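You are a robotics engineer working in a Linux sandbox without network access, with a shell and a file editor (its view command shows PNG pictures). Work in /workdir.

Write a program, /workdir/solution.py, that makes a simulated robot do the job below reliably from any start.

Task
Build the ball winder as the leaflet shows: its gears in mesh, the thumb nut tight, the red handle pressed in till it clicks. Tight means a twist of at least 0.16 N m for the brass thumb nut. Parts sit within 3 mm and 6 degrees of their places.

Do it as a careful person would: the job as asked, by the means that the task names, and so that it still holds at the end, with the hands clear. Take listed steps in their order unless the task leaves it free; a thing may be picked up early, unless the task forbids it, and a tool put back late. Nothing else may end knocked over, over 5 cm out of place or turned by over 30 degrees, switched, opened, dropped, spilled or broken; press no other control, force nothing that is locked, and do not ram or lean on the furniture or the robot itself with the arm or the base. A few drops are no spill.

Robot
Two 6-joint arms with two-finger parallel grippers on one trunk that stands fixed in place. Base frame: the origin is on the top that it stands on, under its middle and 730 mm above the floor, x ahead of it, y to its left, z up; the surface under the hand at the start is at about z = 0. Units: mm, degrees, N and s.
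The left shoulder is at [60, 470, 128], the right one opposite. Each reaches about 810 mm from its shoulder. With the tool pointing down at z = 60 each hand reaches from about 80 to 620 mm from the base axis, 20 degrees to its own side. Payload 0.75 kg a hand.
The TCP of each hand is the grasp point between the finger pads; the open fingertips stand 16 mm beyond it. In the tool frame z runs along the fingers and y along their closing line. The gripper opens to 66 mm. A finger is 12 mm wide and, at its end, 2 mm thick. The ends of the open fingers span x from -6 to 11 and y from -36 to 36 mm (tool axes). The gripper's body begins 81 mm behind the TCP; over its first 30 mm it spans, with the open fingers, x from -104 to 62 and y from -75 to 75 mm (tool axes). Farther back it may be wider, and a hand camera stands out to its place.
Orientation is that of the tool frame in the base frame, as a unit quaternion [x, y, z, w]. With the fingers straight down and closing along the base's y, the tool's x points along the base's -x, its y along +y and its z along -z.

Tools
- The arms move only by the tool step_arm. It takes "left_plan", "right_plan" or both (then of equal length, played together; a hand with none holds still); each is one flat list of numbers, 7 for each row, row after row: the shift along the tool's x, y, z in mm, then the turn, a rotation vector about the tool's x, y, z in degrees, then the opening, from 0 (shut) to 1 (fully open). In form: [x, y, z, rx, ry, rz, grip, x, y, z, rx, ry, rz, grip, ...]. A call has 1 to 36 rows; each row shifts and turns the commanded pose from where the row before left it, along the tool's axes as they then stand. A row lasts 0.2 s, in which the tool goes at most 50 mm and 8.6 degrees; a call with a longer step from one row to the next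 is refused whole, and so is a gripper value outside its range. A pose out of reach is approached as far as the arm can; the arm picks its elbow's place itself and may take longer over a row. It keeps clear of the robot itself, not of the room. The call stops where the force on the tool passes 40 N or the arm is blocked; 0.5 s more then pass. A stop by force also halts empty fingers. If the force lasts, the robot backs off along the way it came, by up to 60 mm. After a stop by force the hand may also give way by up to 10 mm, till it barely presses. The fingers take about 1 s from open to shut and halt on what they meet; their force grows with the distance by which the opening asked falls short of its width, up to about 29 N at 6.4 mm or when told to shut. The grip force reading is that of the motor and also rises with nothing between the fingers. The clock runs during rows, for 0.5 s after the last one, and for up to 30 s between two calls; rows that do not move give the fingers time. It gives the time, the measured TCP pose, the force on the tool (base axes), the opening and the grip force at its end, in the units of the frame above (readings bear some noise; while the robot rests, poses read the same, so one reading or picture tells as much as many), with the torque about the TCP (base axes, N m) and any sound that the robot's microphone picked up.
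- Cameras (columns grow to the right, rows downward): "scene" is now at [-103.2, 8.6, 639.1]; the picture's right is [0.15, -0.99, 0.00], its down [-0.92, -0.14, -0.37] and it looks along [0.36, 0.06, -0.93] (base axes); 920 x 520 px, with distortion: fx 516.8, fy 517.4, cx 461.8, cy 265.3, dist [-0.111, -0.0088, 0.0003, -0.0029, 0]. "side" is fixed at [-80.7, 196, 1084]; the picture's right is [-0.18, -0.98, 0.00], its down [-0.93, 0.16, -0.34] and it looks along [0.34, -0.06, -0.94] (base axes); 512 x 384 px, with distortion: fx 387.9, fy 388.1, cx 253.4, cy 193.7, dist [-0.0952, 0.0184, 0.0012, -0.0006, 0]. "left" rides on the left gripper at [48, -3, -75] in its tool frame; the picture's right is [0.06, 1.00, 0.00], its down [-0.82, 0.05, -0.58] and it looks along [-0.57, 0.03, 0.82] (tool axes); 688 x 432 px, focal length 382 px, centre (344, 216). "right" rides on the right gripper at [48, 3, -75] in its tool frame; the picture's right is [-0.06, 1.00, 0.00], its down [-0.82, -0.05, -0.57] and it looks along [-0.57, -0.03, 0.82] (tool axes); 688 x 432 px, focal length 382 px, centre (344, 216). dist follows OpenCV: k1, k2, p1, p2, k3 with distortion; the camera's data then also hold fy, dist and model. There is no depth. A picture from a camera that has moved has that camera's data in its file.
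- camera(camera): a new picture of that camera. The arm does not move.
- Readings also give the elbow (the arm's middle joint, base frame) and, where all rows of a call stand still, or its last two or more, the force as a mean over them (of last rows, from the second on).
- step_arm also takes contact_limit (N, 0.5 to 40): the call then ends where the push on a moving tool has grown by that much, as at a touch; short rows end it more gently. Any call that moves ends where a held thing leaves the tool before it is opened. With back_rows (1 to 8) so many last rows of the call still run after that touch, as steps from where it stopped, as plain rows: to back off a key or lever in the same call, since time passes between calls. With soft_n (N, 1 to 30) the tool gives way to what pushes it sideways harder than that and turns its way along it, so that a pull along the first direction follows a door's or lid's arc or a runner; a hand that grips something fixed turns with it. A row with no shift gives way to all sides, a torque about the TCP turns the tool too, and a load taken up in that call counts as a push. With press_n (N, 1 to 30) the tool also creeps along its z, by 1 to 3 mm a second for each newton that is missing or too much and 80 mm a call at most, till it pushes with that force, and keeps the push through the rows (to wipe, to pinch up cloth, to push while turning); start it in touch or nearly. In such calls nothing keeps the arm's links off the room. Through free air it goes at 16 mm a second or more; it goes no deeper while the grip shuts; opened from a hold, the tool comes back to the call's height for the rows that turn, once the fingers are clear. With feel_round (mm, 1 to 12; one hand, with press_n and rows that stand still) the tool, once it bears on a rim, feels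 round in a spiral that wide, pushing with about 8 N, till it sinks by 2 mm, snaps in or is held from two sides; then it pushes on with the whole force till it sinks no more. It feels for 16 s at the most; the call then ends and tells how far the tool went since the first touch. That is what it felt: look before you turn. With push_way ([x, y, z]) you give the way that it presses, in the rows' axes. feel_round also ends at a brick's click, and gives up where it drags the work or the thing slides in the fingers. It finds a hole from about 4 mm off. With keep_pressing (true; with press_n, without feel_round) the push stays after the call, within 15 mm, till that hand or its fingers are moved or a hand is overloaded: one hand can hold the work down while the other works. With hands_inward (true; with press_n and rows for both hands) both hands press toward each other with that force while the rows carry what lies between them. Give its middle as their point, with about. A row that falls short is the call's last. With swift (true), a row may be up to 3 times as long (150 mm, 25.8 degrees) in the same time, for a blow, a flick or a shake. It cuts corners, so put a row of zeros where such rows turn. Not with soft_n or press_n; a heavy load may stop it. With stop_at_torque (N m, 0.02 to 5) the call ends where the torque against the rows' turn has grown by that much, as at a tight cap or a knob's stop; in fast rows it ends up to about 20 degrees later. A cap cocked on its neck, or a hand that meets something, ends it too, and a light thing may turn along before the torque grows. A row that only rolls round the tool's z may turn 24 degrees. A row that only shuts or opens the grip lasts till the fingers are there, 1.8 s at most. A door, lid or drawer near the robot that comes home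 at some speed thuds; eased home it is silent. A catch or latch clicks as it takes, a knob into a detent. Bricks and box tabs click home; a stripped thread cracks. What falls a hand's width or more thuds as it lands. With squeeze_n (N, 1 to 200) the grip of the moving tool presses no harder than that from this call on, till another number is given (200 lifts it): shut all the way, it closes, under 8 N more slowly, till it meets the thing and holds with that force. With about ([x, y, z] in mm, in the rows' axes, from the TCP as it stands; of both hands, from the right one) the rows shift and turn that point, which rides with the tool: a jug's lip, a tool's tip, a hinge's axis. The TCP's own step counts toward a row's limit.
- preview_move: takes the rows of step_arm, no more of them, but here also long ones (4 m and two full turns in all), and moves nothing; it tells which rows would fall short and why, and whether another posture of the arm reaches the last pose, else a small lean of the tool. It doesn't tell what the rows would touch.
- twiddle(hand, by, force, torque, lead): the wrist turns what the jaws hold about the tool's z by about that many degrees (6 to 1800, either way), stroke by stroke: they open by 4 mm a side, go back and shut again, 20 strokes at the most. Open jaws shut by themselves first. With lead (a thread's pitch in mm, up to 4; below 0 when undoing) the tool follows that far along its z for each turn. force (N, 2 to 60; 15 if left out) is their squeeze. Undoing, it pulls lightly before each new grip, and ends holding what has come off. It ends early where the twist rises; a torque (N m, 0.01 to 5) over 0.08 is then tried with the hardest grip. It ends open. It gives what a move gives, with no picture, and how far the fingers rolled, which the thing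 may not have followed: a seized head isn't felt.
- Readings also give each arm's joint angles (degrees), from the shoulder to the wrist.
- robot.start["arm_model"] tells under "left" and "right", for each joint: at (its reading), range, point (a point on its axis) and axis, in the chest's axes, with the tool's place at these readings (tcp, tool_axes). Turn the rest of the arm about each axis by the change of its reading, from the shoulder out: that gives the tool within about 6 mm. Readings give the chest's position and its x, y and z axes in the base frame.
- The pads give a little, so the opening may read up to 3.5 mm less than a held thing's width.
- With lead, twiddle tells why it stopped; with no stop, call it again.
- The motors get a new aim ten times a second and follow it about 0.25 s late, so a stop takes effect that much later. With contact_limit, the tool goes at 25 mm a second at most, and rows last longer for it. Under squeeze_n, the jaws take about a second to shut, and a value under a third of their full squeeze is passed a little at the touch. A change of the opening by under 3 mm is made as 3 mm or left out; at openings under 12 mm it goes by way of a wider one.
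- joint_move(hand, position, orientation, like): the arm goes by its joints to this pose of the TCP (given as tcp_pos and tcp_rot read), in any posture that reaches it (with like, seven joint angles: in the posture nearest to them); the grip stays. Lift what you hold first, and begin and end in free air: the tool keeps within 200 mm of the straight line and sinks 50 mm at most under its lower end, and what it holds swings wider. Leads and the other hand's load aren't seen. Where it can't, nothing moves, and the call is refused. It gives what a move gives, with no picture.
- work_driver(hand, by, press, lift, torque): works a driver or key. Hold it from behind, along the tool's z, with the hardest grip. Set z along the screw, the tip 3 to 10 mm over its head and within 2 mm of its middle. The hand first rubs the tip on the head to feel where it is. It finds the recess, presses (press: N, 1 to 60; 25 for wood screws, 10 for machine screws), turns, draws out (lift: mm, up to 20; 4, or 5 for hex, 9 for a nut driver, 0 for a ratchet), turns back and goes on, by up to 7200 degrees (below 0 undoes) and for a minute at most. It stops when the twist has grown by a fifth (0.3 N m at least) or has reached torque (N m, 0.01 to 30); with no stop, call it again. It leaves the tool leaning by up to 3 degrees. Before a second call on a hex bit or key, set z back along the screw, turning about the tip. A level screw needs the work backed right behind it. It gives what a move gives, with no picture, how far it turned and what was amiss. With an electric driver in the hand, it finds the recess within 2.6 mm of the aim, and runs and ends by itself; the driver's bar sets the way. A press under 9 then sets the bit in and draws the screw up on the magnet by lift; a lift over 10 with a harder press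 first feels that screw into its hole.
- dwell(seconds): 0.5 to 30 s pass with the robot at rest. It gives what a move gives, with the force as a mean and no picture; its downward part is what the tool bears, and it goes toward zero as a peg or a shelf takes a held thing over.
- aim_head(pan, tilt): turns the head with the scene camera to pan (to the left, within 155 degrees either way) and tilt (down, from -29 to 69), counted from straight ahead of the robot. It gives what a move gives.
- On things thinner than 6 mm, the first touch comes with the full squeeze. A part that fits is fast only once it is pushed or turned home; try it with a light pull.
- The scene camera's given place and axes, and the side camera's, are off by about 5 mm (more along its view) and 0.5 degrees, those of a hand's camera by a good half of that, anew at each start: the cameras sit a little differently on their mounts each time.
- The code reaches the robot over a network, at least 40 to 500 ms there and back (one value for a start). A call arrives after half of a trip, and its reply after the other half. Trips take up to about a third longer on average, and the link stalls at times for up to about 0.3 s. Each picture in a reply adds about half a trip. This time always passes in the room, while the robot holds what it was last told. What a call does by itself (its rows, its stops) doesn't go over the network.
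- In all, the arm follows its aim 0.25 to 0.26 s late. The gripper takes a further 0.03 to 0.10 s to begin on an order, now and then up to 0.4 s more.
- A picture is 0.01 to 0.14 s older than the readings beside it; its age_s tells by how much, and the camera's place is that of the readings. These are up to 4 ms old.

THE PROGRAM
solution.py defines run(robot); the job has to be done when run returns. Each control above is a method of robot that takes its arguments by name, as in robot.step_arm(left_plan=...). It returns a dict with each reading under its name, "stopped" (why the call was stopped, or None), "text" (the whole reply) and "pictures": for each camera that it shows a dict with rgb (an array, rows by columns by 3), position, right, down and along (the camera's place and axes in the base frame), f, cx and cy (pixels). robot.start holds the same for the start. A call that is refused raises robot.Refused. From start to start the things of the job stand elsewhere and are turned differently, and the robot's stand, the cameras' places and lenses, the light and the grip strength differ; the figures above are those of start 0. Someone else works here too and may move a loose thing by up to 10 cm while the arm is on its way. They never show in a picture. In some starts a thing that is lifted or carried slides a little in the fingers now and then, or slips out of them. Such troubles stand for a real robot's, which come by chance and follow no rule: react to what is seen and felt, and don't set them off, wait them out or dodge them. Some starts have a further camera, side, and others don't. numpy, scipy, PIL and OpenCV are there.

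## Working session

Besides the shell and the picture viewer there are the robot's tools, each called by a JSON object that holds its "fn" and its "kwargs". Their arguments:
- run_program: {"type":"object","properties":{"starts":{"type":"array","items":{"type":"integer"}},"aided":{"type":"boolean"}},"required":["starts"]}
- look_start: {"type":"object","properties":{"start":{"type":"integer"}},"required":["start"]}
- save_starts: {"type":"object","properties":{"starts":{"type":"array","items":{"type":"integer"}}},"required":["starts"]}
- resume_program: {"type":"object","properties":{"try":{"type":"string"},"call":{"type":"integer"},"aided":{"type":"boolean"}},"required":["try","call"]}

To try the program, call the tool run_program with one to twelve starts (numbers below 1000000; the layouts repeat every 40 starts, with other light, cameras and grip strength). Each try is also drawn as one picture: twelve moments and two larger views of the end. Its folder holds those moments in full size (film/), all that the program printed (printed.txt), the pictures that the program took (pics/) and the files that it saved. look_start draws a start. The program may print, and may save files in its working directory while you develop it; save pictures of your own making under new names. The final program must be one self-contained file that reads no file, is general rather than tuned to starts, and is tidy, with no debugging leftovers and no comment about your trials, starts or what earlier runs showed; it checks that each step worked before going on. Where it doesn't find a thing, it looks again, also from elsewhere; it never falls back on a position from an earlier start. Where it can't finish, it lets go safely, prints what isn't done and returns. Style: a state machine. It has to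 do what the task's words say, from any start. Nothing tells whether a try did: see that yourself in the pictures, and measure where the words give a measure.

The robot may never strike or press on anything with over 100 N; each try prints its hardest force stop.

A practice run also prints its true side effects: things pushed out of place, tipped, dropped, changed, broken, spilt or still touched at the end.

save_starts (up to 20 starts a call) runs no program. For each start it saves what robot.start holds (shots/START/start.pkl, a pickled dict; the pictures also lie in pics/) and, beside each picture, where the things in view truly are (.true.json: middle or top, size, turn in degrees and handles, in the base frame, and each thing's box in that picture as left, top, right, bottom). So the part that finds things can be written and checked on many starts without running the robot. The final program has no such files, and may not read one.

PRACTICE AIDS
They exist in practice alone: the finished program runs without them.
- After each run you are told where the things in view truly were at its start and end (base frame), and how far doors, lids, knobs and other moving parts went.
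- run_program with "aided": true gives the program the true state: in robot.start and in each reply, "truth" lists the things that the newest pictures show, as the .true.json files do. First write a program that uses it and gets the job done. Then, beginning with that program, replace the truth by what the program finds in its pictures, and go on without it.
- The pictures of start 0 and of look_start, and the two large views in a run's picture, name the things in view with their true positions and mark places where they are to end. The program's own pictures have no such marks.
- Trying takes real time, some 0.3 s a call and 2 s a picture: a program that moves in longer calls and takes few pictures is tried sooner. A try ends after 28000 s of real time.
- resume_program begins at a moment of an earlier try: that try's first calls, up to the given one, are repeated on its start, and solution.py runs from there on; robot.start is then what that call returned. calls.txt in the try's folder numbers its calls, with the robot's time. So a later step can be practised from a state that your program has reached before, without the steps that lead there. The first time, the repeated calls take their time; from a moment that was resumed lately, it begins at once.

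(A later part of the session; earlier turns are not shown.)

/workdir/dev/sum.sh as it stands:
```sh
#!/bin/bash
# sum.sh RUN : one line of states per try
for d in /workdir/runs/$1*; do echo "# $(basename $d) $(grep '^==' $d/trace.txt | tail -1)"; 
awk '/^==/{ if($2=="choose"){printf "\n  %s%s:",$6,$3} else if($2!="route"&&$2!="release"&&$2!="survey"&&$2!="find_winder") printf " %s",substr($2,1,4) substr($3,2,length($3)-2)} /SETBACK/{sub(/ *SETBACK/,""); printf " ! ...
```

```bash
cd /workdir && (python3 dev/t_plan.py "range(0,20)" > /tmp/p0.txt 2>&1 & python3 dev/t_plan.py "range(20,40)" > /tmp/p1.txt 2>&1; wait); cat /tmp/p0.txt /tmp/p1.txt
```

```text
 0 0.76 0.65 0.82 0.92 0.91 0.97 g1 |r t0 c0 s2 |l t0 c0 s0 |r t0 c0 s0 |r t0 c0 s0 |l t12 c0 z33 meet44/42 s6 |l t12 c0 s23 9s
 1 0.69 0.73 0.71 0.84 0.95 0.85 g1 |l t0 c0 s0 |l t0 c0 s0 |r t0 c0 s0 |r t0 c0 s0 |l t12 c0 z33 meet43/42 s6 |l t12 c0 s23 7s
 2 0.66 0.70 0.74 0.92 0.87 0.89 g1 |l t0 c0 s0 |l t0 c0 s0 |r t0 c0 s0 |l t0 c0 s4 |r t0 c0 z25 meet56/53 s7 |l t12 c0 s22 9s
 3 0.76 0.77 0.82 0.83 0.87 0.83 g1 |l t0 c0 s0 |l t0 c0 s0 |r t0 c0 s0 |r t0 c0 s0 |l t12 c0 z25 meet40/53 s6 |l t12 c0 s23 7s
 4 0.67 0.74 0.80 0.85 0.86 0.93 g1 |r t0 c0 s2 |l t0 c0 s0 |r t0 c0 s0 |l t0 c0 s4 |l t0 c19 z25 meet39/53 s6 |l t12 c0 s23 8s
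 5 0.72 0.74 0.83 0.92 0.92 0.90 g1 |l t0 c0 s0 |l t0 c0 s0 |r t0 c0 s0 |l t0 c0 s4 |l t12 c0 z33 meet44/42 s6 |l t12 c0 s22 7s
 6 0.66 0.67 0.82 0.94 0.76 0.86 g1 |l t0 c0 s0 |l t0 c0 s0 |r t0 c0 s0 |r t0 c0 s0 |l t0 c3 z59 RELAY |l t12 c0 s22 10s
 7 0.72 0.67 0.73 0.83 0.77 0.99 g1 |l t0 c0 s0 |l t0 c0 s0 |r t0 c0 s0 |r t0 c0 s0 |l t12 c7 narrow z18 meet50/53 s5 |l t12 c0 s22 9s
 8 0.70 0.76 0.81 0.87 0.85 0.83 g0 |l t0 c0 s0 |l t0 c0 s0 |r t0 c0 s0 |r t0 c0 s0 |l t0 c0 z25 meet41/53 s6 |l t12 c0 s22 6s
 9 0.66 0.70 0.83 0.71 0.83 0.84 g1 |l t0 c0 s0 |l t0 c0 s0 |r t0 c0 s0 |r t0 c2 s0 |r t12 c6 z33 meet48/44 s8 |l t12 c0 s23 12s
10 0.79 0.74 0.83 0.45 0.90 0.79 g0 |l t0 c0 s1 |l t0 c0 s2 |r t0 c0 s0 |l t12 c0 z8 RELAY |r t0 c10 z33 meet38/53 s9 |l t12 c0 s23 21s
11 0.78 0.72 0.78 0.87 0.90 0.92 g0 |l t0 c0 s0 |l t0 c0 s0 |r t0 c0 s0 |r t0 c0 s0 |l t12 c1 narrow z25 meet44/42 s6 |l t12 c0 s22 10s
12 0.69 0.77 0.84 0.92 0.89 0.93 g3 |l t0 c0 s0 |l t0 c0 s0 |r t0 c0 s0 |r t0 c0 s0 |l t12 c0 z33 meet45/42 s6 |l t12 c0 s23 7s
13 0.74 0.70 0.82 0.74 0.84 0.88 g1 |l t0 c0 s0 |l t0 c0 s0 |r t0 c0 s0 |r t0 c1 s0 |l t0 c7 z25 meet40/53 s10 |l t12 c0 s23 9s
14 0.67 0.70 0.79 0.76 0.94 0.87 g4 |l t0 c0 s0 |l t0 c0 s0 |r t0 c0 s0 |r t0 c2 s0 |r t0 c0 z25 meet41/53 s8 |l t12 c0 s23 10s
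15 0.65 0.67 0.73 0.52 0.83 0.91 g1 |l t0 c0 s0 |l t0 c0 s0 |r t8 c0 s0 |r t0 c4 s0 |l t29 c11 z18 meet30/42 s6 |l t12 c0 s22 9s
16 0.70 0.68 0.80 0.90 0.83 0.85 g2 |l t0 c0 s0 |l t0 c0 s0 |r t0 c0 s0 |r t0 c0 s0 |l t0 c0 z25 meet40/53 s5 |l t12 c0 s22 10s
17 0.71 0.71 0.80 0.89 0.75 0.91 g1 |l t0 c0 s0 |l t0 c0 s0 |r t0 c0 s0 |r t0 c0 s0 |l t15 c73 narrow z33 meet43/52 s4 |l t12 c0 s22 9s
18 0.58 0.72 0.80 0.87 0.76 0.94 g0 |r t0 c0 s8 |l t0 c0 s0 |r t0 c0 s0 |r t0 c0 s0 |l t12 c5 z59 RELAY |l t12 c0 s22 8s
19 0.70 0.75 0.82 0.87 0.92 0.85 g1 |r t0 c0 s2 |l t0 c0 s0 |r t0 c0 s0 |r t0 c0 s0 |l t0 c0 z25 meet41/53 s6 |l t12 c0 s22 6s
20 0.75 0.73 0.79 0.89 0.90 0.87 g1 |l t0 c0 s0 |l t0 c0 s0 |r t0 c0 s0 |r t0 c0 s0 |r t0 c0 z25 meet45/55 s9 |l t12 c0 s23 9s
21 0.69 0.68 0.78 0.48 0.85 0.92 g1 |l t0 c0 s0 |l t0 c0 s0 |r t0 c0 s0 |r t0 c1 s0 |l t0 c0 z33 meet42/53 s5 |l t12 c0 s22 10s
22 0.70 0.74 0.72 0.71 0.85 1.00 g1 |l t0 c0 s1 |l t0 c0 s2 |r t0 c0 s0 |l t7 c0 s46 RELAY |l t12 c14 z33 meet46/55 s4 |l t12 c0 s22 10s
23 0.73 0.77 0.82 0.90 0.86 0.92 g1 |r t0 c0 s1 |l t0 c0 s0 |r t0 c0 s0 |r t0 c0 s0 |l t0 c0 z25 meet43/53 s6 |l t12 c0 s22 6s
24 0.67 0.75 0.81 0.90 0.89 0.95 g1 |l t0 c0 s0 |l t0 c0 s1 |r t0 c0 s0 |r t0 c0 s0 |l t12 c10 z25 meet34/42 s4 |l t12 c0 s23 10s
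25 0.75 0.64 0.75 0.90 0.87 0.98 g0 |r t0 c0 s0 |l t0 c0 s2 |r t8 c0 s0 |r t0 c0 s0 |l t0 c0 narrow z25 meet38/53 s4 |l t12 c0 s22 22s
26 0.74 0.70 0.80 0.92 0.83 0.88 g1 |l t0 c0 s0 |l t0 c0 s0 |r t0 c0 s0 |l t0 c0 s5 |l t12 c1 z25 meet58/53 s6 |l t12 c0 s23 10s
27 0.68 0.70 0.77 0.54 0.88 0.85 g2 |l t0 c0 s0 |l t0 c0 s0 |r t0 c0 s0 |r t33 c1 s8 |l t0 c1 z25 meet43/53 s6 |l t12 c0 s22 13s
28 0.74 0.74 0.76 0.90 0.88 0.86 g2 |l t0 c0 s0 |l t0 c0 s0 |r t0 c0 s0 |r t0 c0 s0 |l t12 c5 z33 meet32/42 s6 |l t12 c0 s22 9s
29 0.72 0.72 0.82 0.86 0.75 0.92 g4 |l t0 c0 s0 |l t0 c0 s0 |r t0 c0 s0 |r t0 c0 s0 |r t0 c0 z33 meet38/53 s8 |l t12 c0 s23 10s
30 0.77 0.76 0.83 0.89 0.73 1.00 g0 |r t0 c0 s2 |l t0 c0 s0 |r t0 c0 s0 |r t0 c0 s0 |l t0 c0 z25 meet39/53 s6 |l t12 c0 s23 7s
31 0.75 0.76 0.83 0.89 0.92 0.89 g2 |l t0 c2 s1 |l t0 c0 s2 |r t0 c0 s0 |r t0 c0 s0 |l t15 c4 z18 meet35/54 s4 |l t12 c0 s23 7s
32 0.60 0.67 0.74 0.94 0.85 0.87 g1 |l t6 c3 s5 |l t0 c0 s0 |r t8 c0 s0 |l t0 c0 s4 |l t0 c2 z59 RELAY |l t12 c0 s22 11s
33 0.74 0.73 0.80 0.89 0.87 0.88 g1 |l t0 c0 s0 |l t0 c0 s0 |r t0 c0 s0 |r t0 c0 s0 |l t0 c6 narrow z25 meet49/42 s6 |l t12 c0 s22 6s
34 0.76 0.69 0.80 0.79 0.85 0.82 g1 |l t0 c0 s0 |l t0 c0 s0 |r t0 c0 s0 |r t0 c0 s0 |l t19 c11 z18 meet44/42 s6 |l t12 c0 s23 9s
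35 0.77 0.76 0.84 0.89 0.85 0.86 g1 |l t0 c0 s0 |l t0 c0 s0 |r t0 c0 s0 |l t0 c10 s4 |l t12 c6 z33 meet49/44 s7 |l t12 c0 s23 6s
36 0.72 0.75 0.80 0.77 0.82 0.77 g1 |l t0 c0 s0 |l t0 c0 s0 |r t0 c0 s0 |l t0 c3 s10 |l t0 c1 narrow z25 meet38/55 s7 |l t12 c0 s22 17s
37 0.61 0.68 0.82 0.92 0.85 0.91 g0 |r t5 c4 s10 |l t0 c0 s0 |r t0 c0 s0 |r t0 c0 s0 |l t12 c0 z25 meet36/42 s6 |l t12 c0 s22 9s
38 0.68 0.76 0.80 0.87 0.77 0.84 g1 |l t0 c0 s2 |l t0 c0 s3 |r t0 c0 s0 |r t0 c0 s0 |l t12 c12 narrow z25 meet49/53 s4 |l t12 c0 s22 6s
39 0.74 0.68 0.80 0.71 0.79 0.93 g0 |r t0 c0 s1 |l t0 c0 s0 |r t0 c0 s0 |l t9 c2 s11 |l t12 c0 z25 meet54/59 s7 |l t12 c0 s23 11s
```

{"fn": "run_program", "kwargs": {"starts": [85,88,89,91,92,93,94,96,99,100,102,103]}}

```text
start 85: the program ran to its end; ended at 500 s after 275 calls; force stops 0; side effects: none; picture: runs/025_start85/film.png
truly, at the start (base frame, mm): small gear middle [303.0, 27.0, 20.0], turned 20.0 degrees; yarn spindle middle [165.0, 292.0, 67.0], turned -124.0 degrees; crank wheel middle [150.0, -205.0, 24.0], turned -90.0 degrees; yarn guide middle [250.0, 270.0, 63.0], turned -90.0 degrees; brass thumb nut middle [294.0, 170.0, 16.0], turned -140.0 degrees; crank handle middle [240.0, -51.0, 17.0], turned -100.0 degrees; red jumper middle [466.0, -107.0, 24.0], its own corners (two of the hem, then the upper outer ends) [[479.0, -11.0, 5.0], [554.0, -193.0, 3.0], [491.0, -150.0, 8.0], [411.0, -112.0, 3.0]], the middle of its top edge [532.0, -83.0, 1.0], 20% lying open; ball winder leaflet middle [486.0, 276.0, 133.0], turned -97.0 degrees; winder project board middle [190.0, 20.0, 14.0], turned -90.0 degrees; ball winder base middle [145.0, 25.0, 49.0], turned -90.0 degrees
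truly, at the end (base frame, mm): small gear middle [145.0, 29.0, 50.0], turned 102.0 degrees; yarn spindle middle [145.0, 71.0, 96.0], turned -125.0 degrees; crank wheel middle [145.0, -48.0, 54.0], turned -112.0 degrees; yarn guide middle [145.0, 146.0, 73.0], turned -90.0 degrees; brass thumb nut middle [145.0, -48.0, 77.0], turned -96.0 degrees; crank handle middle [131.0, -82.0, 76.0], turned 7.0 degrees; ball winder leaflet middle [486.0, 276.0, 133.0], turned -97.0 degrees
The ball winder is built.

start 88: the program ran to its end; ended at 582 s after 278 calls; force stops 0; side effects: none; picture: runs/025_start88/film.png
truly, at the start (base frame, mm): small gear middle [290.0, 57.0, 20.0], turned -36.0 degrees; yarn spindle middle [132.0, 311.0, 67.0], turned 50.0 degrees; crank wheel middle [150.0, -205.0, 24.0], turned -90.0 degrees; yarn guide middle [250.0, 270.0, 63.0], turned -90.0 degrees; brass thumb nut middle [282.0, -115.0, 16.0], turned 125.0 degrees; crank handle middle [253.0, 131.0, 17.0], turned 82.0 degrees; ball winder leaflet middle [499.0, 231.0, 133.0], turned -97.0 degrees; winder project board middle [190.0, 20.0, 14.0], turned -90.0 degrees; red jumper middle [466.0, -107.0, 24.0], its own corners (two of the hem, then the upper outer ends) [[479.0, -11.0, 5.0], [554.0, -193.0, 3.0], [491.0, -150.0, 8.0], [411.0, -112.0, 3.0]], the middle of its top edge [532.0, -83.0, 1.0], 20% lying open; ball winder base middle [145.0, 25.0, 49.0], turned -90.0 degrees
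truly, at the end (base frame, mm): small gear middle [145.0, 29.0, 50.0], turned -17.0 degrees; yarn spindle middle [145.0, 72.0, 96.0], turned 47.0 degrees; crank wheel middle [145.0, -48.0, 54.0], turned -131.0 degrees; yarn guide middle [145.0, 147.0, 73.0], turned -90.0 degrees; brass thumb nut middle [145.0, -48.0, 77.0], turned 112.0 degrees; crank handle middle [121.0, -76.0, 76.0], turned 75.0 degrees; ball winder leaflet middle [499.0, 231.0, 133.0], turned -97.0 degrees
The ball winder is built.

start 89: the program ran to its end; ended at 704 s after 373 calls; force stops 0; side effects: none; picture: runs/025_start89/film.png
truly, at the start (base frame, mm): small gear middle [299.0, 149.0, 20.0], turned -154.0 degrees; yarn spindle middle [93.0, 287.0, 67.0], turned 51.0 degrees; crank wheel middle [100.0, -187.0, 24.0], turned -178.0 degrees; yarn guide middle [250.0, 270.0, 63.0], turned -90.0 degrees; brass thumb nut middle [315.0, -139.0, 9.0], turned 137.0 degrees; crank handle middle [317.0, -7.0, 13.0], turned -39.0 degrees; ball winder leaflet middle [460.0, 233.0, 133.0], turned -89.0 degrees; winder project board middle [190.0, 20.0, 14.0], turned -90.0 degrees; ball winder base middle [145.0, 25.0, 49.0], turned -90.0 degrees; red jumper middle [466.0, -107.0, 24.0], its own corners (two of the hem, then the upper outer ends) [[479.0, -11.0, 5.0], [554.0, -193.0, 3.0], [491.0, -150.0, 8.0], [411.0, -113.0, 3.0]], the middle of its top edge [532.0, -83.0, 1.0], 20% lying open
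truly, at the end (base frame, mm): small gear middle [146.0, 27.0, 50.0], turned -138.0 degrees; yarn spindle middle [145.0, 70.0, 96.0], turned 72.0 degrees; crank wheel middle [146.0, -50.0, 54.0], turned 143.0 degrees; yarn guide middle [145.0, 144.0, 73.0], turned -90.0 degrees; brass thumb nut middle [145.0, -50.0, 77.0], turned -29.0 degrees; crank handle middle [116.0, -28.0, 76.0], turned -176.0 degrees; ball winder leaflet middle [460.0, 233.0, 133.0], turned -89.0 degrees
Setback: the thumb nut slipped out.
Setback: the thumb nut does not show in the fingers.
Setback: the thumb nut does not show in the fingers.
Setback: the right arm was stopped: stopped in row 13 (right hand): the held thing left the tool; the commanded pose is now the measured one.
The ball winder is built.

start 91: the program ran to its end; ended at 514 s after 270 calls; force stops 0; side effects: none; picture: runs/025_start91/film.png
truly, at the start (base frame, mm): small gear middle [249.0, 92.0, 20.0], turned 10.0 degrees; yarn spindle middle [83.0, 304.0, 67.0], turned 29.0 degrees; crank wheel middle [140.0, -216.0, 24.0], turned -22.0 degrees; yarn guide middle [250.0, 270.0, 63.0], turned -90.0 degrees; brass thumb nut middle [239.0, -35.0, 16.0], turned -145.0 degrees; crank handle middle [273.0, 179.0, 17.0], turned 40.0 degrees; ball winder leaflet middle [491.0, 268.0, 133.0], turned -79.0 degrees; winder project board middle [190.0, 20.0, 14.0], turned -90.0 degrees; red jumper middle [466.0, -107.0, 24.0], its own corners (two of the hem, then the upper outer ends) [[479.0, -11.0, 5.0], [554.0, -193.0, 3.0], [491.0, -150.0, 8.0], [411.0, -112.0, 3.0]], the middle of its top edge [532.0, -83.0, 1.0], 20% lying open; ball winder base middle [145.0, 25.0, 49.0], turned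 -90.0 degrees
truly, at the end (base frame, mm): small gear middle [145.0, 28.0, 50.0], turned 20.0 degrees; yarn spindle middle [145.0, 71.0, 96.0], turned 57.0 degrees; crank wheel middle [145.0, -49.0, 54.0], turned -62.0 degrees; yarn guide middle [145.0, 145.0, 73.0], turned -90.0 degrees; brass thumb nut middle [145.0, -49.0, 77.0], turned -135.0 degrees; crank handle middle [162.0, -82.0, 76.0], turned 79.0 degrees; ball winder leaflet middle [491.0, 268.0, 133.0], turned -79.0 degrees
The ball winder is built.

start 92: the program ran to its end; ended at 541 s after 276 calls; force stops 0; side effects: none; picture: runs/025_start92/film.png
truly, at the start (base frame, mm): small gear middle [301.0, 108.0, 20.0], turned -64.0 degrees; yarn spindle middle [170.0, 295.0, 67.0], turned -175.0 degrees; crank wheel middle [219.0, -188.0, 24.0], turned 180.0 degrees; yarn guide middle [250.0, 270.0, 63.0], turned -90.0 degrees; brass thumb nut middle [290.0, -50.0, 16.0], turned -103.0 degrees; crank handle middle [111.0, 201.0, 17.0], turned -165.0 degrees; ball winder leaflet middle [470.0, 281.0, 133.0], turned -93.0 degrees; winder project board middle [190.0, 20.0, 14.0], turned -90.0 degrees; ball winder base middle [145.0, 25.0, 49.0], turned -90.0 degrees; red jumper middle [466.0, -107.0, 24.0], its own corners (two of the hem, then the upper outer ends) [[479.0, -11.0, 5.0], [554.0, -193.0, 3.0], [491.0, -150.0, 8.0], [411.0, -113.0, 3.0]], the middle of its top edge [532.0, -83.0, 1.0], 20% lying open
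truly, at the end (base frame, mm): small gear middle [145.0, 28.0, 50.0], turned -11.0 degrees; yarn spindle middle [145.0, 70.0, 96.0], turned 179.0 degrees; crank wheel middle [145.0, -50.0, 54.0], turned 157.0 degrees; yarn guide middle [145.0, 145.0, 73.0], turned -92.0 degrees; brass thumb nut middle [145.0, -50.0, 77.0], turned -116.0 degrees; crank handle middle [111.0, -35.0, 76.0], turned 95.0 degrees; ball winder leaflet middle [470.0, 281.0, 133.0], turned -93.0 degrees
The ball winder is built.

start 93: the program ran to its end; ended at 524 s after 312 calls; force stops 0; side effects: none; picture: runs/025_start93/film.png
truly, at the start (base frame, mm): small gear middle [284.0, 118.0, 20.0], turned -156.0 degrees; yarn spindle middle [113.0, 245.0, 67.0], turned -34.0 degrees; crank wheel middle [211.0, -208.0, 24.0], turned 55.0 degrees; yarn guide middle [250.0, 270.0, 63.0], turned -90.0 degrees; brass thumb nut middle [315.0, -40.0, 9.0], turned 145.0 degrees; crank handle middle [305.0, 220.0, 15.0], turned 4.0 degrees; red jumper middle [466.0, -107.0, 24.0], its own corners (two of the hem, then the upper outer ends) [[479.0, -11.0, 5.0], [554.0, -193.0, 3.0], [491.0, -150.0, 8.0], [411.0, -113.0, 3.0]], the middle of its top edge [532.0, -83.0, 1.0], 20% lying open; ball winder leaflet middle [496.0, 247.0, 133.0], turned -93.0 degrees; winder project board middle [190.0, 20.0, 14.0], turned -90.0 degrees; ball winder base middle [145.0, 25.0, 49.0], turned -90.0 degrees
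truly, at the end (base frame, mm): small gear middle [145.0, 28.0, 50.0], turned -142.0 degrees; yarn spindle middle [145.0, 70.0, 96.0], turned -5.0 degrees; crank wheel middle [144.0, -50.0, 54.0], turned 23.0 degrees; yarn guide middle [146.0, 145.0, 73.0], turned -93.0 degrees; brass thumb nut middle [145.0, -49.0, 77.0], turned 16.0 degrees; crank handle middle [178.0, -35.0, 76.0], turned 67.0 degrees; ball winder leaflet middle [496.0, 247.0, 133.0], turned -93.0 degrees
Setback: the crank wheel is not where it was.
The ball winder is built.

start 94: the program ran to its end; ended at 543 s after 299 calls; force stops 0; side effects: none; picture: runs/025_start94/film.png
truly, at the start (base frame, mm): small gear middle [290.0, 80.0, 20.0], turned -46.0 degrees; yarn spindle middle [166.0, 283.0, 67.0], turned -80.0 degrees; crank wheel middle [189.0, -210.0, 24.0], turned 83.0 degrees; yarn guide middle [250.0, 270.0, 63.0], turned -90.0 degrees; brass thumb nut middle [314.0, -145.0, 9.0], turned -67.0 degrees; crank handle middle [278.0, -71.0, 17.0], turned -60.0 degrees; ball winder leaflet middle [482.0, 238.0, 133.0], turned -82.0 degrees; winder project board middle [190.0, 20.0, 14.0], turned -90.0 degrees; ball winder base middle [145.0, 25.0, 49.0], turned -90.0 degrees; red jumper middle [466.0, -107.0, 24.0], its own corners (two of the hem, then the upper outer ends) [[479.0, -11.0, 5.0], [554.0, -193.0, 3.0], [491.0, -150.0, 8.0], [411.0, -112.0, 3.0]], the middle of its top edge [532.0, -83.0, 1.0], 20% lying open
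truly, at the end (base frame, mm): small gear middle [145.0, 27.0, 50.0], turned -31.0 degrees; yarn spindle middle [145.0, 69.0, 96.0], turned -80.0 degrees; crank wheel middle [144.0, -51.0, 54.0], turned 67.0 degrees; yarn guide middle [145.0, 144.0, 73.0], turned -90.0 degrees; brass thumb nut middle [144.0, -50.0, 77.0], turned -177.0 degrees; crank handle middle [159.0, -17.0, 76.0], turned -6.0 degrees; ball winder leaflet middle [482.0, 238.0, 133.0], turned -82.0 degrees
The ball winder is built.

start 96: the program ran to its end; ended at 584 s after 320 calls; force stops 0; side effects: none; picture: runs/025_start96/film.png
truly, at the start (base frame, mm): small gear middle [293.0, 175.0, 20.0], turned 112.0 degrees; yarn spindle middle [135.0, 309.0, 67.0], turned 97.0 degrees; crank wheel middle [98.0, -204.0, 24.0], turned 116.0 degrees; yarn guide middle [250.0, 270.0, 63.0], turned -90.0 degrees; brass thumb nut middle [235.0, -201.0, 16.0], turned 40.0 degrees; crank handle middle [264.0, 6.0, 17.0], turned -63.0 degrees; ball winder leaflet middle [509.0, 234.0, 133.0], turned -102.0 degrees; winder project board middle [190.0, 20.0, 14.0], turned -90.0 degrees; ball winder base middle [145.0, 25.0, 49.0], turned -90.0 degrees; red jumper middle [466.0, -107.0, 24.0], its own corners (two of the hem, then the upper outer ends) [[479.0, -11.0, 5.0], [554.0, -193.0, 3.0], [491.0, -150.0, 8.0], [411.0, -113.0, 3.0]], the middle of its top edge [532.0, -83.0, 1.0], 20% lying open
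truly, at the end (base frame, mm): small gear middle [145.0, 27.0, 50.0], turned -136.0 degrees; yarn spindle middle [145.0, 69.0, 96.0], turned 98.0 degrees; crank wheel middle [145.0, -50.0, 54.0], turned 58.0 degrees; yarn guide middle [145.0, 144.0, 73.0], turned -91.0 degrees; brass thumb nut middle [145.0, -50.0, 77.0], turned 29.0 degrees; crank handle middle [164.0, -19.0, 76.0], turned 6.0 degrees; ball winder leaflet middle [509.0, 234.0, 133.0], turned -102.0 degrees
Setback: the left arm was stopped: stopped in row 10 (left hand): the held thing left the tool; the commanded pose is now the measured one.
Setback: the small gear slipped out.
The ball winder is built.

start 99: the program ran to its end; ended at 528 s after 277 calls; force stops 0; side effects: none; picture: runs/025_start99/film.png
truly, at the start (base frame, mm): small gear middle [296.0, -107.0, 20.0], turned -40.0 degrees; yarn spindle middle [83.0, 241.0, 67.0], turned 166.0 degrees; crank wheel middle [135.0, -218.0, 24.0], turned -166.0 degrees; yarn guide middle [250.0, 270.0, 63.0], turned -90.0 degrees; brass thumb nut middle [242.0, -25.0, 16.0], turned -12.0 degrees; crank handle middle [249.0, 138.0, 17.0], turned 74.0 degrees; winder project board middle [190.0, 20.0, 14.0], turned -90.0 degrees; ball winder base middle [145.0, 25.0, 49.0], turned -90.0 degrees; ball winder leaflet middle [443.0, 212.0, 133.0], turned -92.0 degrees; red jumper middle [466.0, -107.0, 24.0], its own corners (two of the hem, then the upper outer ends) [[479.0, -11.0, 5.0], [554.0, -193.0, 3.0], [491.0, -150.0, 8.0], [411.0, -113.0, 3.0]], the middle of its top edge [532.0, -83.0, 1.0], 20% lying open
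truly, at the end (base frame, mm): small gear middle [144.0, 29.0, 50.0], turned -48.0 degrees; yarn spindle middle [145.0, 71.0, 96.0], turned -172.0 degrees; crank wheel middle [144.0, -49.0, 54.0], turned 162.0 degrees; yarn guide middle [146.0, 146.0, 73.0], turned -90.0 degrees; brass thumb nut middle [144.0, -49.0, 77.0], turned -25.0 degrees; crank handle middle [109.0, -37.0, 76.0], turned 130.0 degrees; ball winder leaflet middle [443.0, 212.0, 133.0], turned -92.0 degrees
The ball winder is built.

start 100: the program ran to its end; ended at 1432 s after 454 calls; force stops 0; side effects: none; picture: runs/025_start100/film.png
truly, at the start (base frame, mm): small gear middle [269.0, 102.0, 20.0], turned -179.0 degrees; yarn spindle middle [108.0, 292.0, 67.0], turned 88.0 degrees; crank wheel middle [137.0, -219.0, 24.0], turned 169.0 degrees; yarn guide middle [250.0, 270.0, 63.0], turned -90.0 degrees; brass thumb nut middle [290.0, -61.0, 16.0], turned 110.0 degrees; crank handle middle [246.0, 3.0, 17.0], turned -80.0 degrees; red jumper middle [466.0, -107.0, 24.0], its own corners (two of the hem, then the upper outer ends) [[479.0, -11.0, 5.0], [554.0, -193.0, 3.0], [491.0, -150.0, 8.0], [411.0, -113.0, 3.0]], the middle of its top edge [532.0, -83.0, 1.0], 20% lying open; ball winder leaflet middle [451.0, 292.0, 133.0], turned -93.0 degrees; winder project board middle [190.0, 20.0, 14.0], turned -90.0 degrees; ball winder base middle [145.0, 25.0, 49.0], turned -90.0 degrees
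truly, at the end (base frame, mm): small gear middle [144.0, 28.0, 50.0], turned -149.0 degrees; yarn spindle middle [145.0, 70.0, 96.0], turned 116.0 degrees; crank wheel middle [143.0, -49.0, 54.0], turned 122.0 degrees; yarn guide middle [233.0, -14.0, 16.0], turned -22.0 degrees; brass thumb nut middle [144.0, -49.0, 77.0], turned 96.0 degrees; crank handle middle [124.0, -18.0, 76.0], turned 80.0 degrees; ball winder leaflet middle [451.0, 292.0, 133.0], turned -93.0 degrees
Setback: the yarn guide is not in its seat.
Setback: the yarn guide is not where it was.
Setback: the fingers missed the yarn guide.
Setback: the yarn guide is not where it was.
Setback: the yarn guide is not where it was.
Setback: the yarn guide is not where it was.
Setback: the yarn guide is not where it was.
Setback: the yarn guide is not where it was.
Setback: there is no way to grasp the yarn guide.
Setback: the yarn guide is not where it was.
Not done: yarn guide

start 102: the program ran to its end; ended at 545 s after 293 calls; force stops 0; side effects: none; picture: runs/025_start102/film.png
truly, at the start (base frame, mm): small gear middle [287.0, 69.0, 20.0], turned 160.0 degrees; yarn spindle middle [98.0, 234.0, 67.0], turned 32.0 degrees; crank wheel middle [295.0, -110.0, 24.0], turned 94.0 degrees; yarn guide middle [250.0, 220.0, 63.0], turned -90.0 degrees; brass thumb nut middle [315.0, 161.0, 9.0], turned -87.0 degrees; crank handle middle [211.0, 240.0, 17.0], turned 131.0 degrees; ball winder leaflet middle [487.0, 186.0, 133.0], turned -90.0 degrees; red jumper middle [466.0, -157.0, 24.0], its own corners (two of the hem, then the upper outer ends) [[479.0, -61.0, 5.0], [554.0, -243.0, 3.0], [491.0, -200.0, 8.0], [411.0, -162.0, 3.0]], the middle of its top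 edge [532.0, -133.0, 1.0], 20% lying open; winder project board middle [190.0, -30.0, 14.0], turned -90.0 degrees; ball winder base middle [145.0, -25.0, 49.0], turned -90.0 degrees
truly, at the end (base frame, mm): small gear middle [146.0, -23.0, 50.0], turned -177.0 degrees; yarn spindle middle [146.0, 20.0, 96.0], turned 84.0 degrees; crank wheel middle [146.0, -100.0, 54.0], turned 75.0 degrees; yarn guide middle [146.0, 94.0, 73.0], turned -89.0 degrees; brass thumb nut middle [146.0, -100.0, 77.0], turned 132.0 degrees; crank handle middle [155.0, -65.0, 76.0], turned 115.0 degrees; ball winder leaflet middle [487.0, 186.0, 133.0], turned -90.0 degrees; red jumper middle [466.0, -157.0, 24.0], its own corners (two of the hem, then the upper outer ends) [[479.0, -61.0, 5.0], [554.0, -243.0, 3.0], [491.0, -200.0, 8.0], [411.0, -162.0, 3.0]], the middle of its top edge [532.0, -133.0, 1.0], 20% lying open
The ball winder is built.

start 103: the program ran to its end; ended at 1547 s after 342 calls; force stops 0; side effects: none; picture: runs/025_start103/film.png
truly, at the start (base frame, mm): small gear middle [274.0, -92.0, 20.0], turned 85.0 degrees; yarn spindle middle [122.0, 252.0, 67.0], turned -113.0 degrees; crank wheel middle [183.0, -215.0, 24.0], turned -13.0 degrees; yarn guide middle [250.0, 270.0, 63.0], turned -90.0 degrees; brass thumb nut middle [248.0, 4.0, 16.0], turned 155.0 degrees; crank handle middle [258.0, 160.0, 17.0], turned -159.0 degrees; winder project board middle [190.0, 20.0, 14.0], turned -90.0 degrees; ball winder base middle [145.0, 25.0, 49.0], turned -90.0 degrees; red jumper middle [466.0, -107.0, 24.0], its own corners (two of the hem, then the upper outer ends) [[479.0, -11.0, 5.0], [554.0, -193.0, 3.0], [491.0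, -150.0, 8.0], [411.0, -113.0, 3.0]], the middle of its top edge [532.0, -83.0, 1.0], 20% lying open; ball winder leaflet middle [472.0, 288.0, 133.0], turned -85.0 degrees
truly, at the end (base frame, mm): small gear middle [145.0, 27.0, 50.0], turned 81.0 degrees; yarn spindle middle [170.0, 226.0, 61.0], turned -111.0 degrees; crank wheel middle [183.0, -215.0, 24.0], turned -13.0 degrees; yarn guide middle [250.0, 270.0, 63.0], turned -90.0 degrees; brass thumb nut middle [248.0, 4.0, 16.0], turned 155.0 degrees; crank handle middle [258.0, 158.0, 17.0], turned -91.0 degrees; ball winder leaflet middle [472.0, 288.0, 133.0], turned -85.0 degrees
Setback: the spindle is not where it was.
Setback: the spindle is nowhere to be seen.
Setback: the spindle is nowhere to be seen.
Setback: the spindle is not where it was.
Setback: the spindle is nowhere to be seen.
Setback: the spindle is nowhere to be seen.
Setback: the spindle is nowhere to be seen.
Setback: the spindle is nowhere to be seen.
Setback: the spindle is not where it was.
Setback: the spindle is not where it was.
Not done: spindle, crank wheel, thumb nut, handle, yarn guide
```

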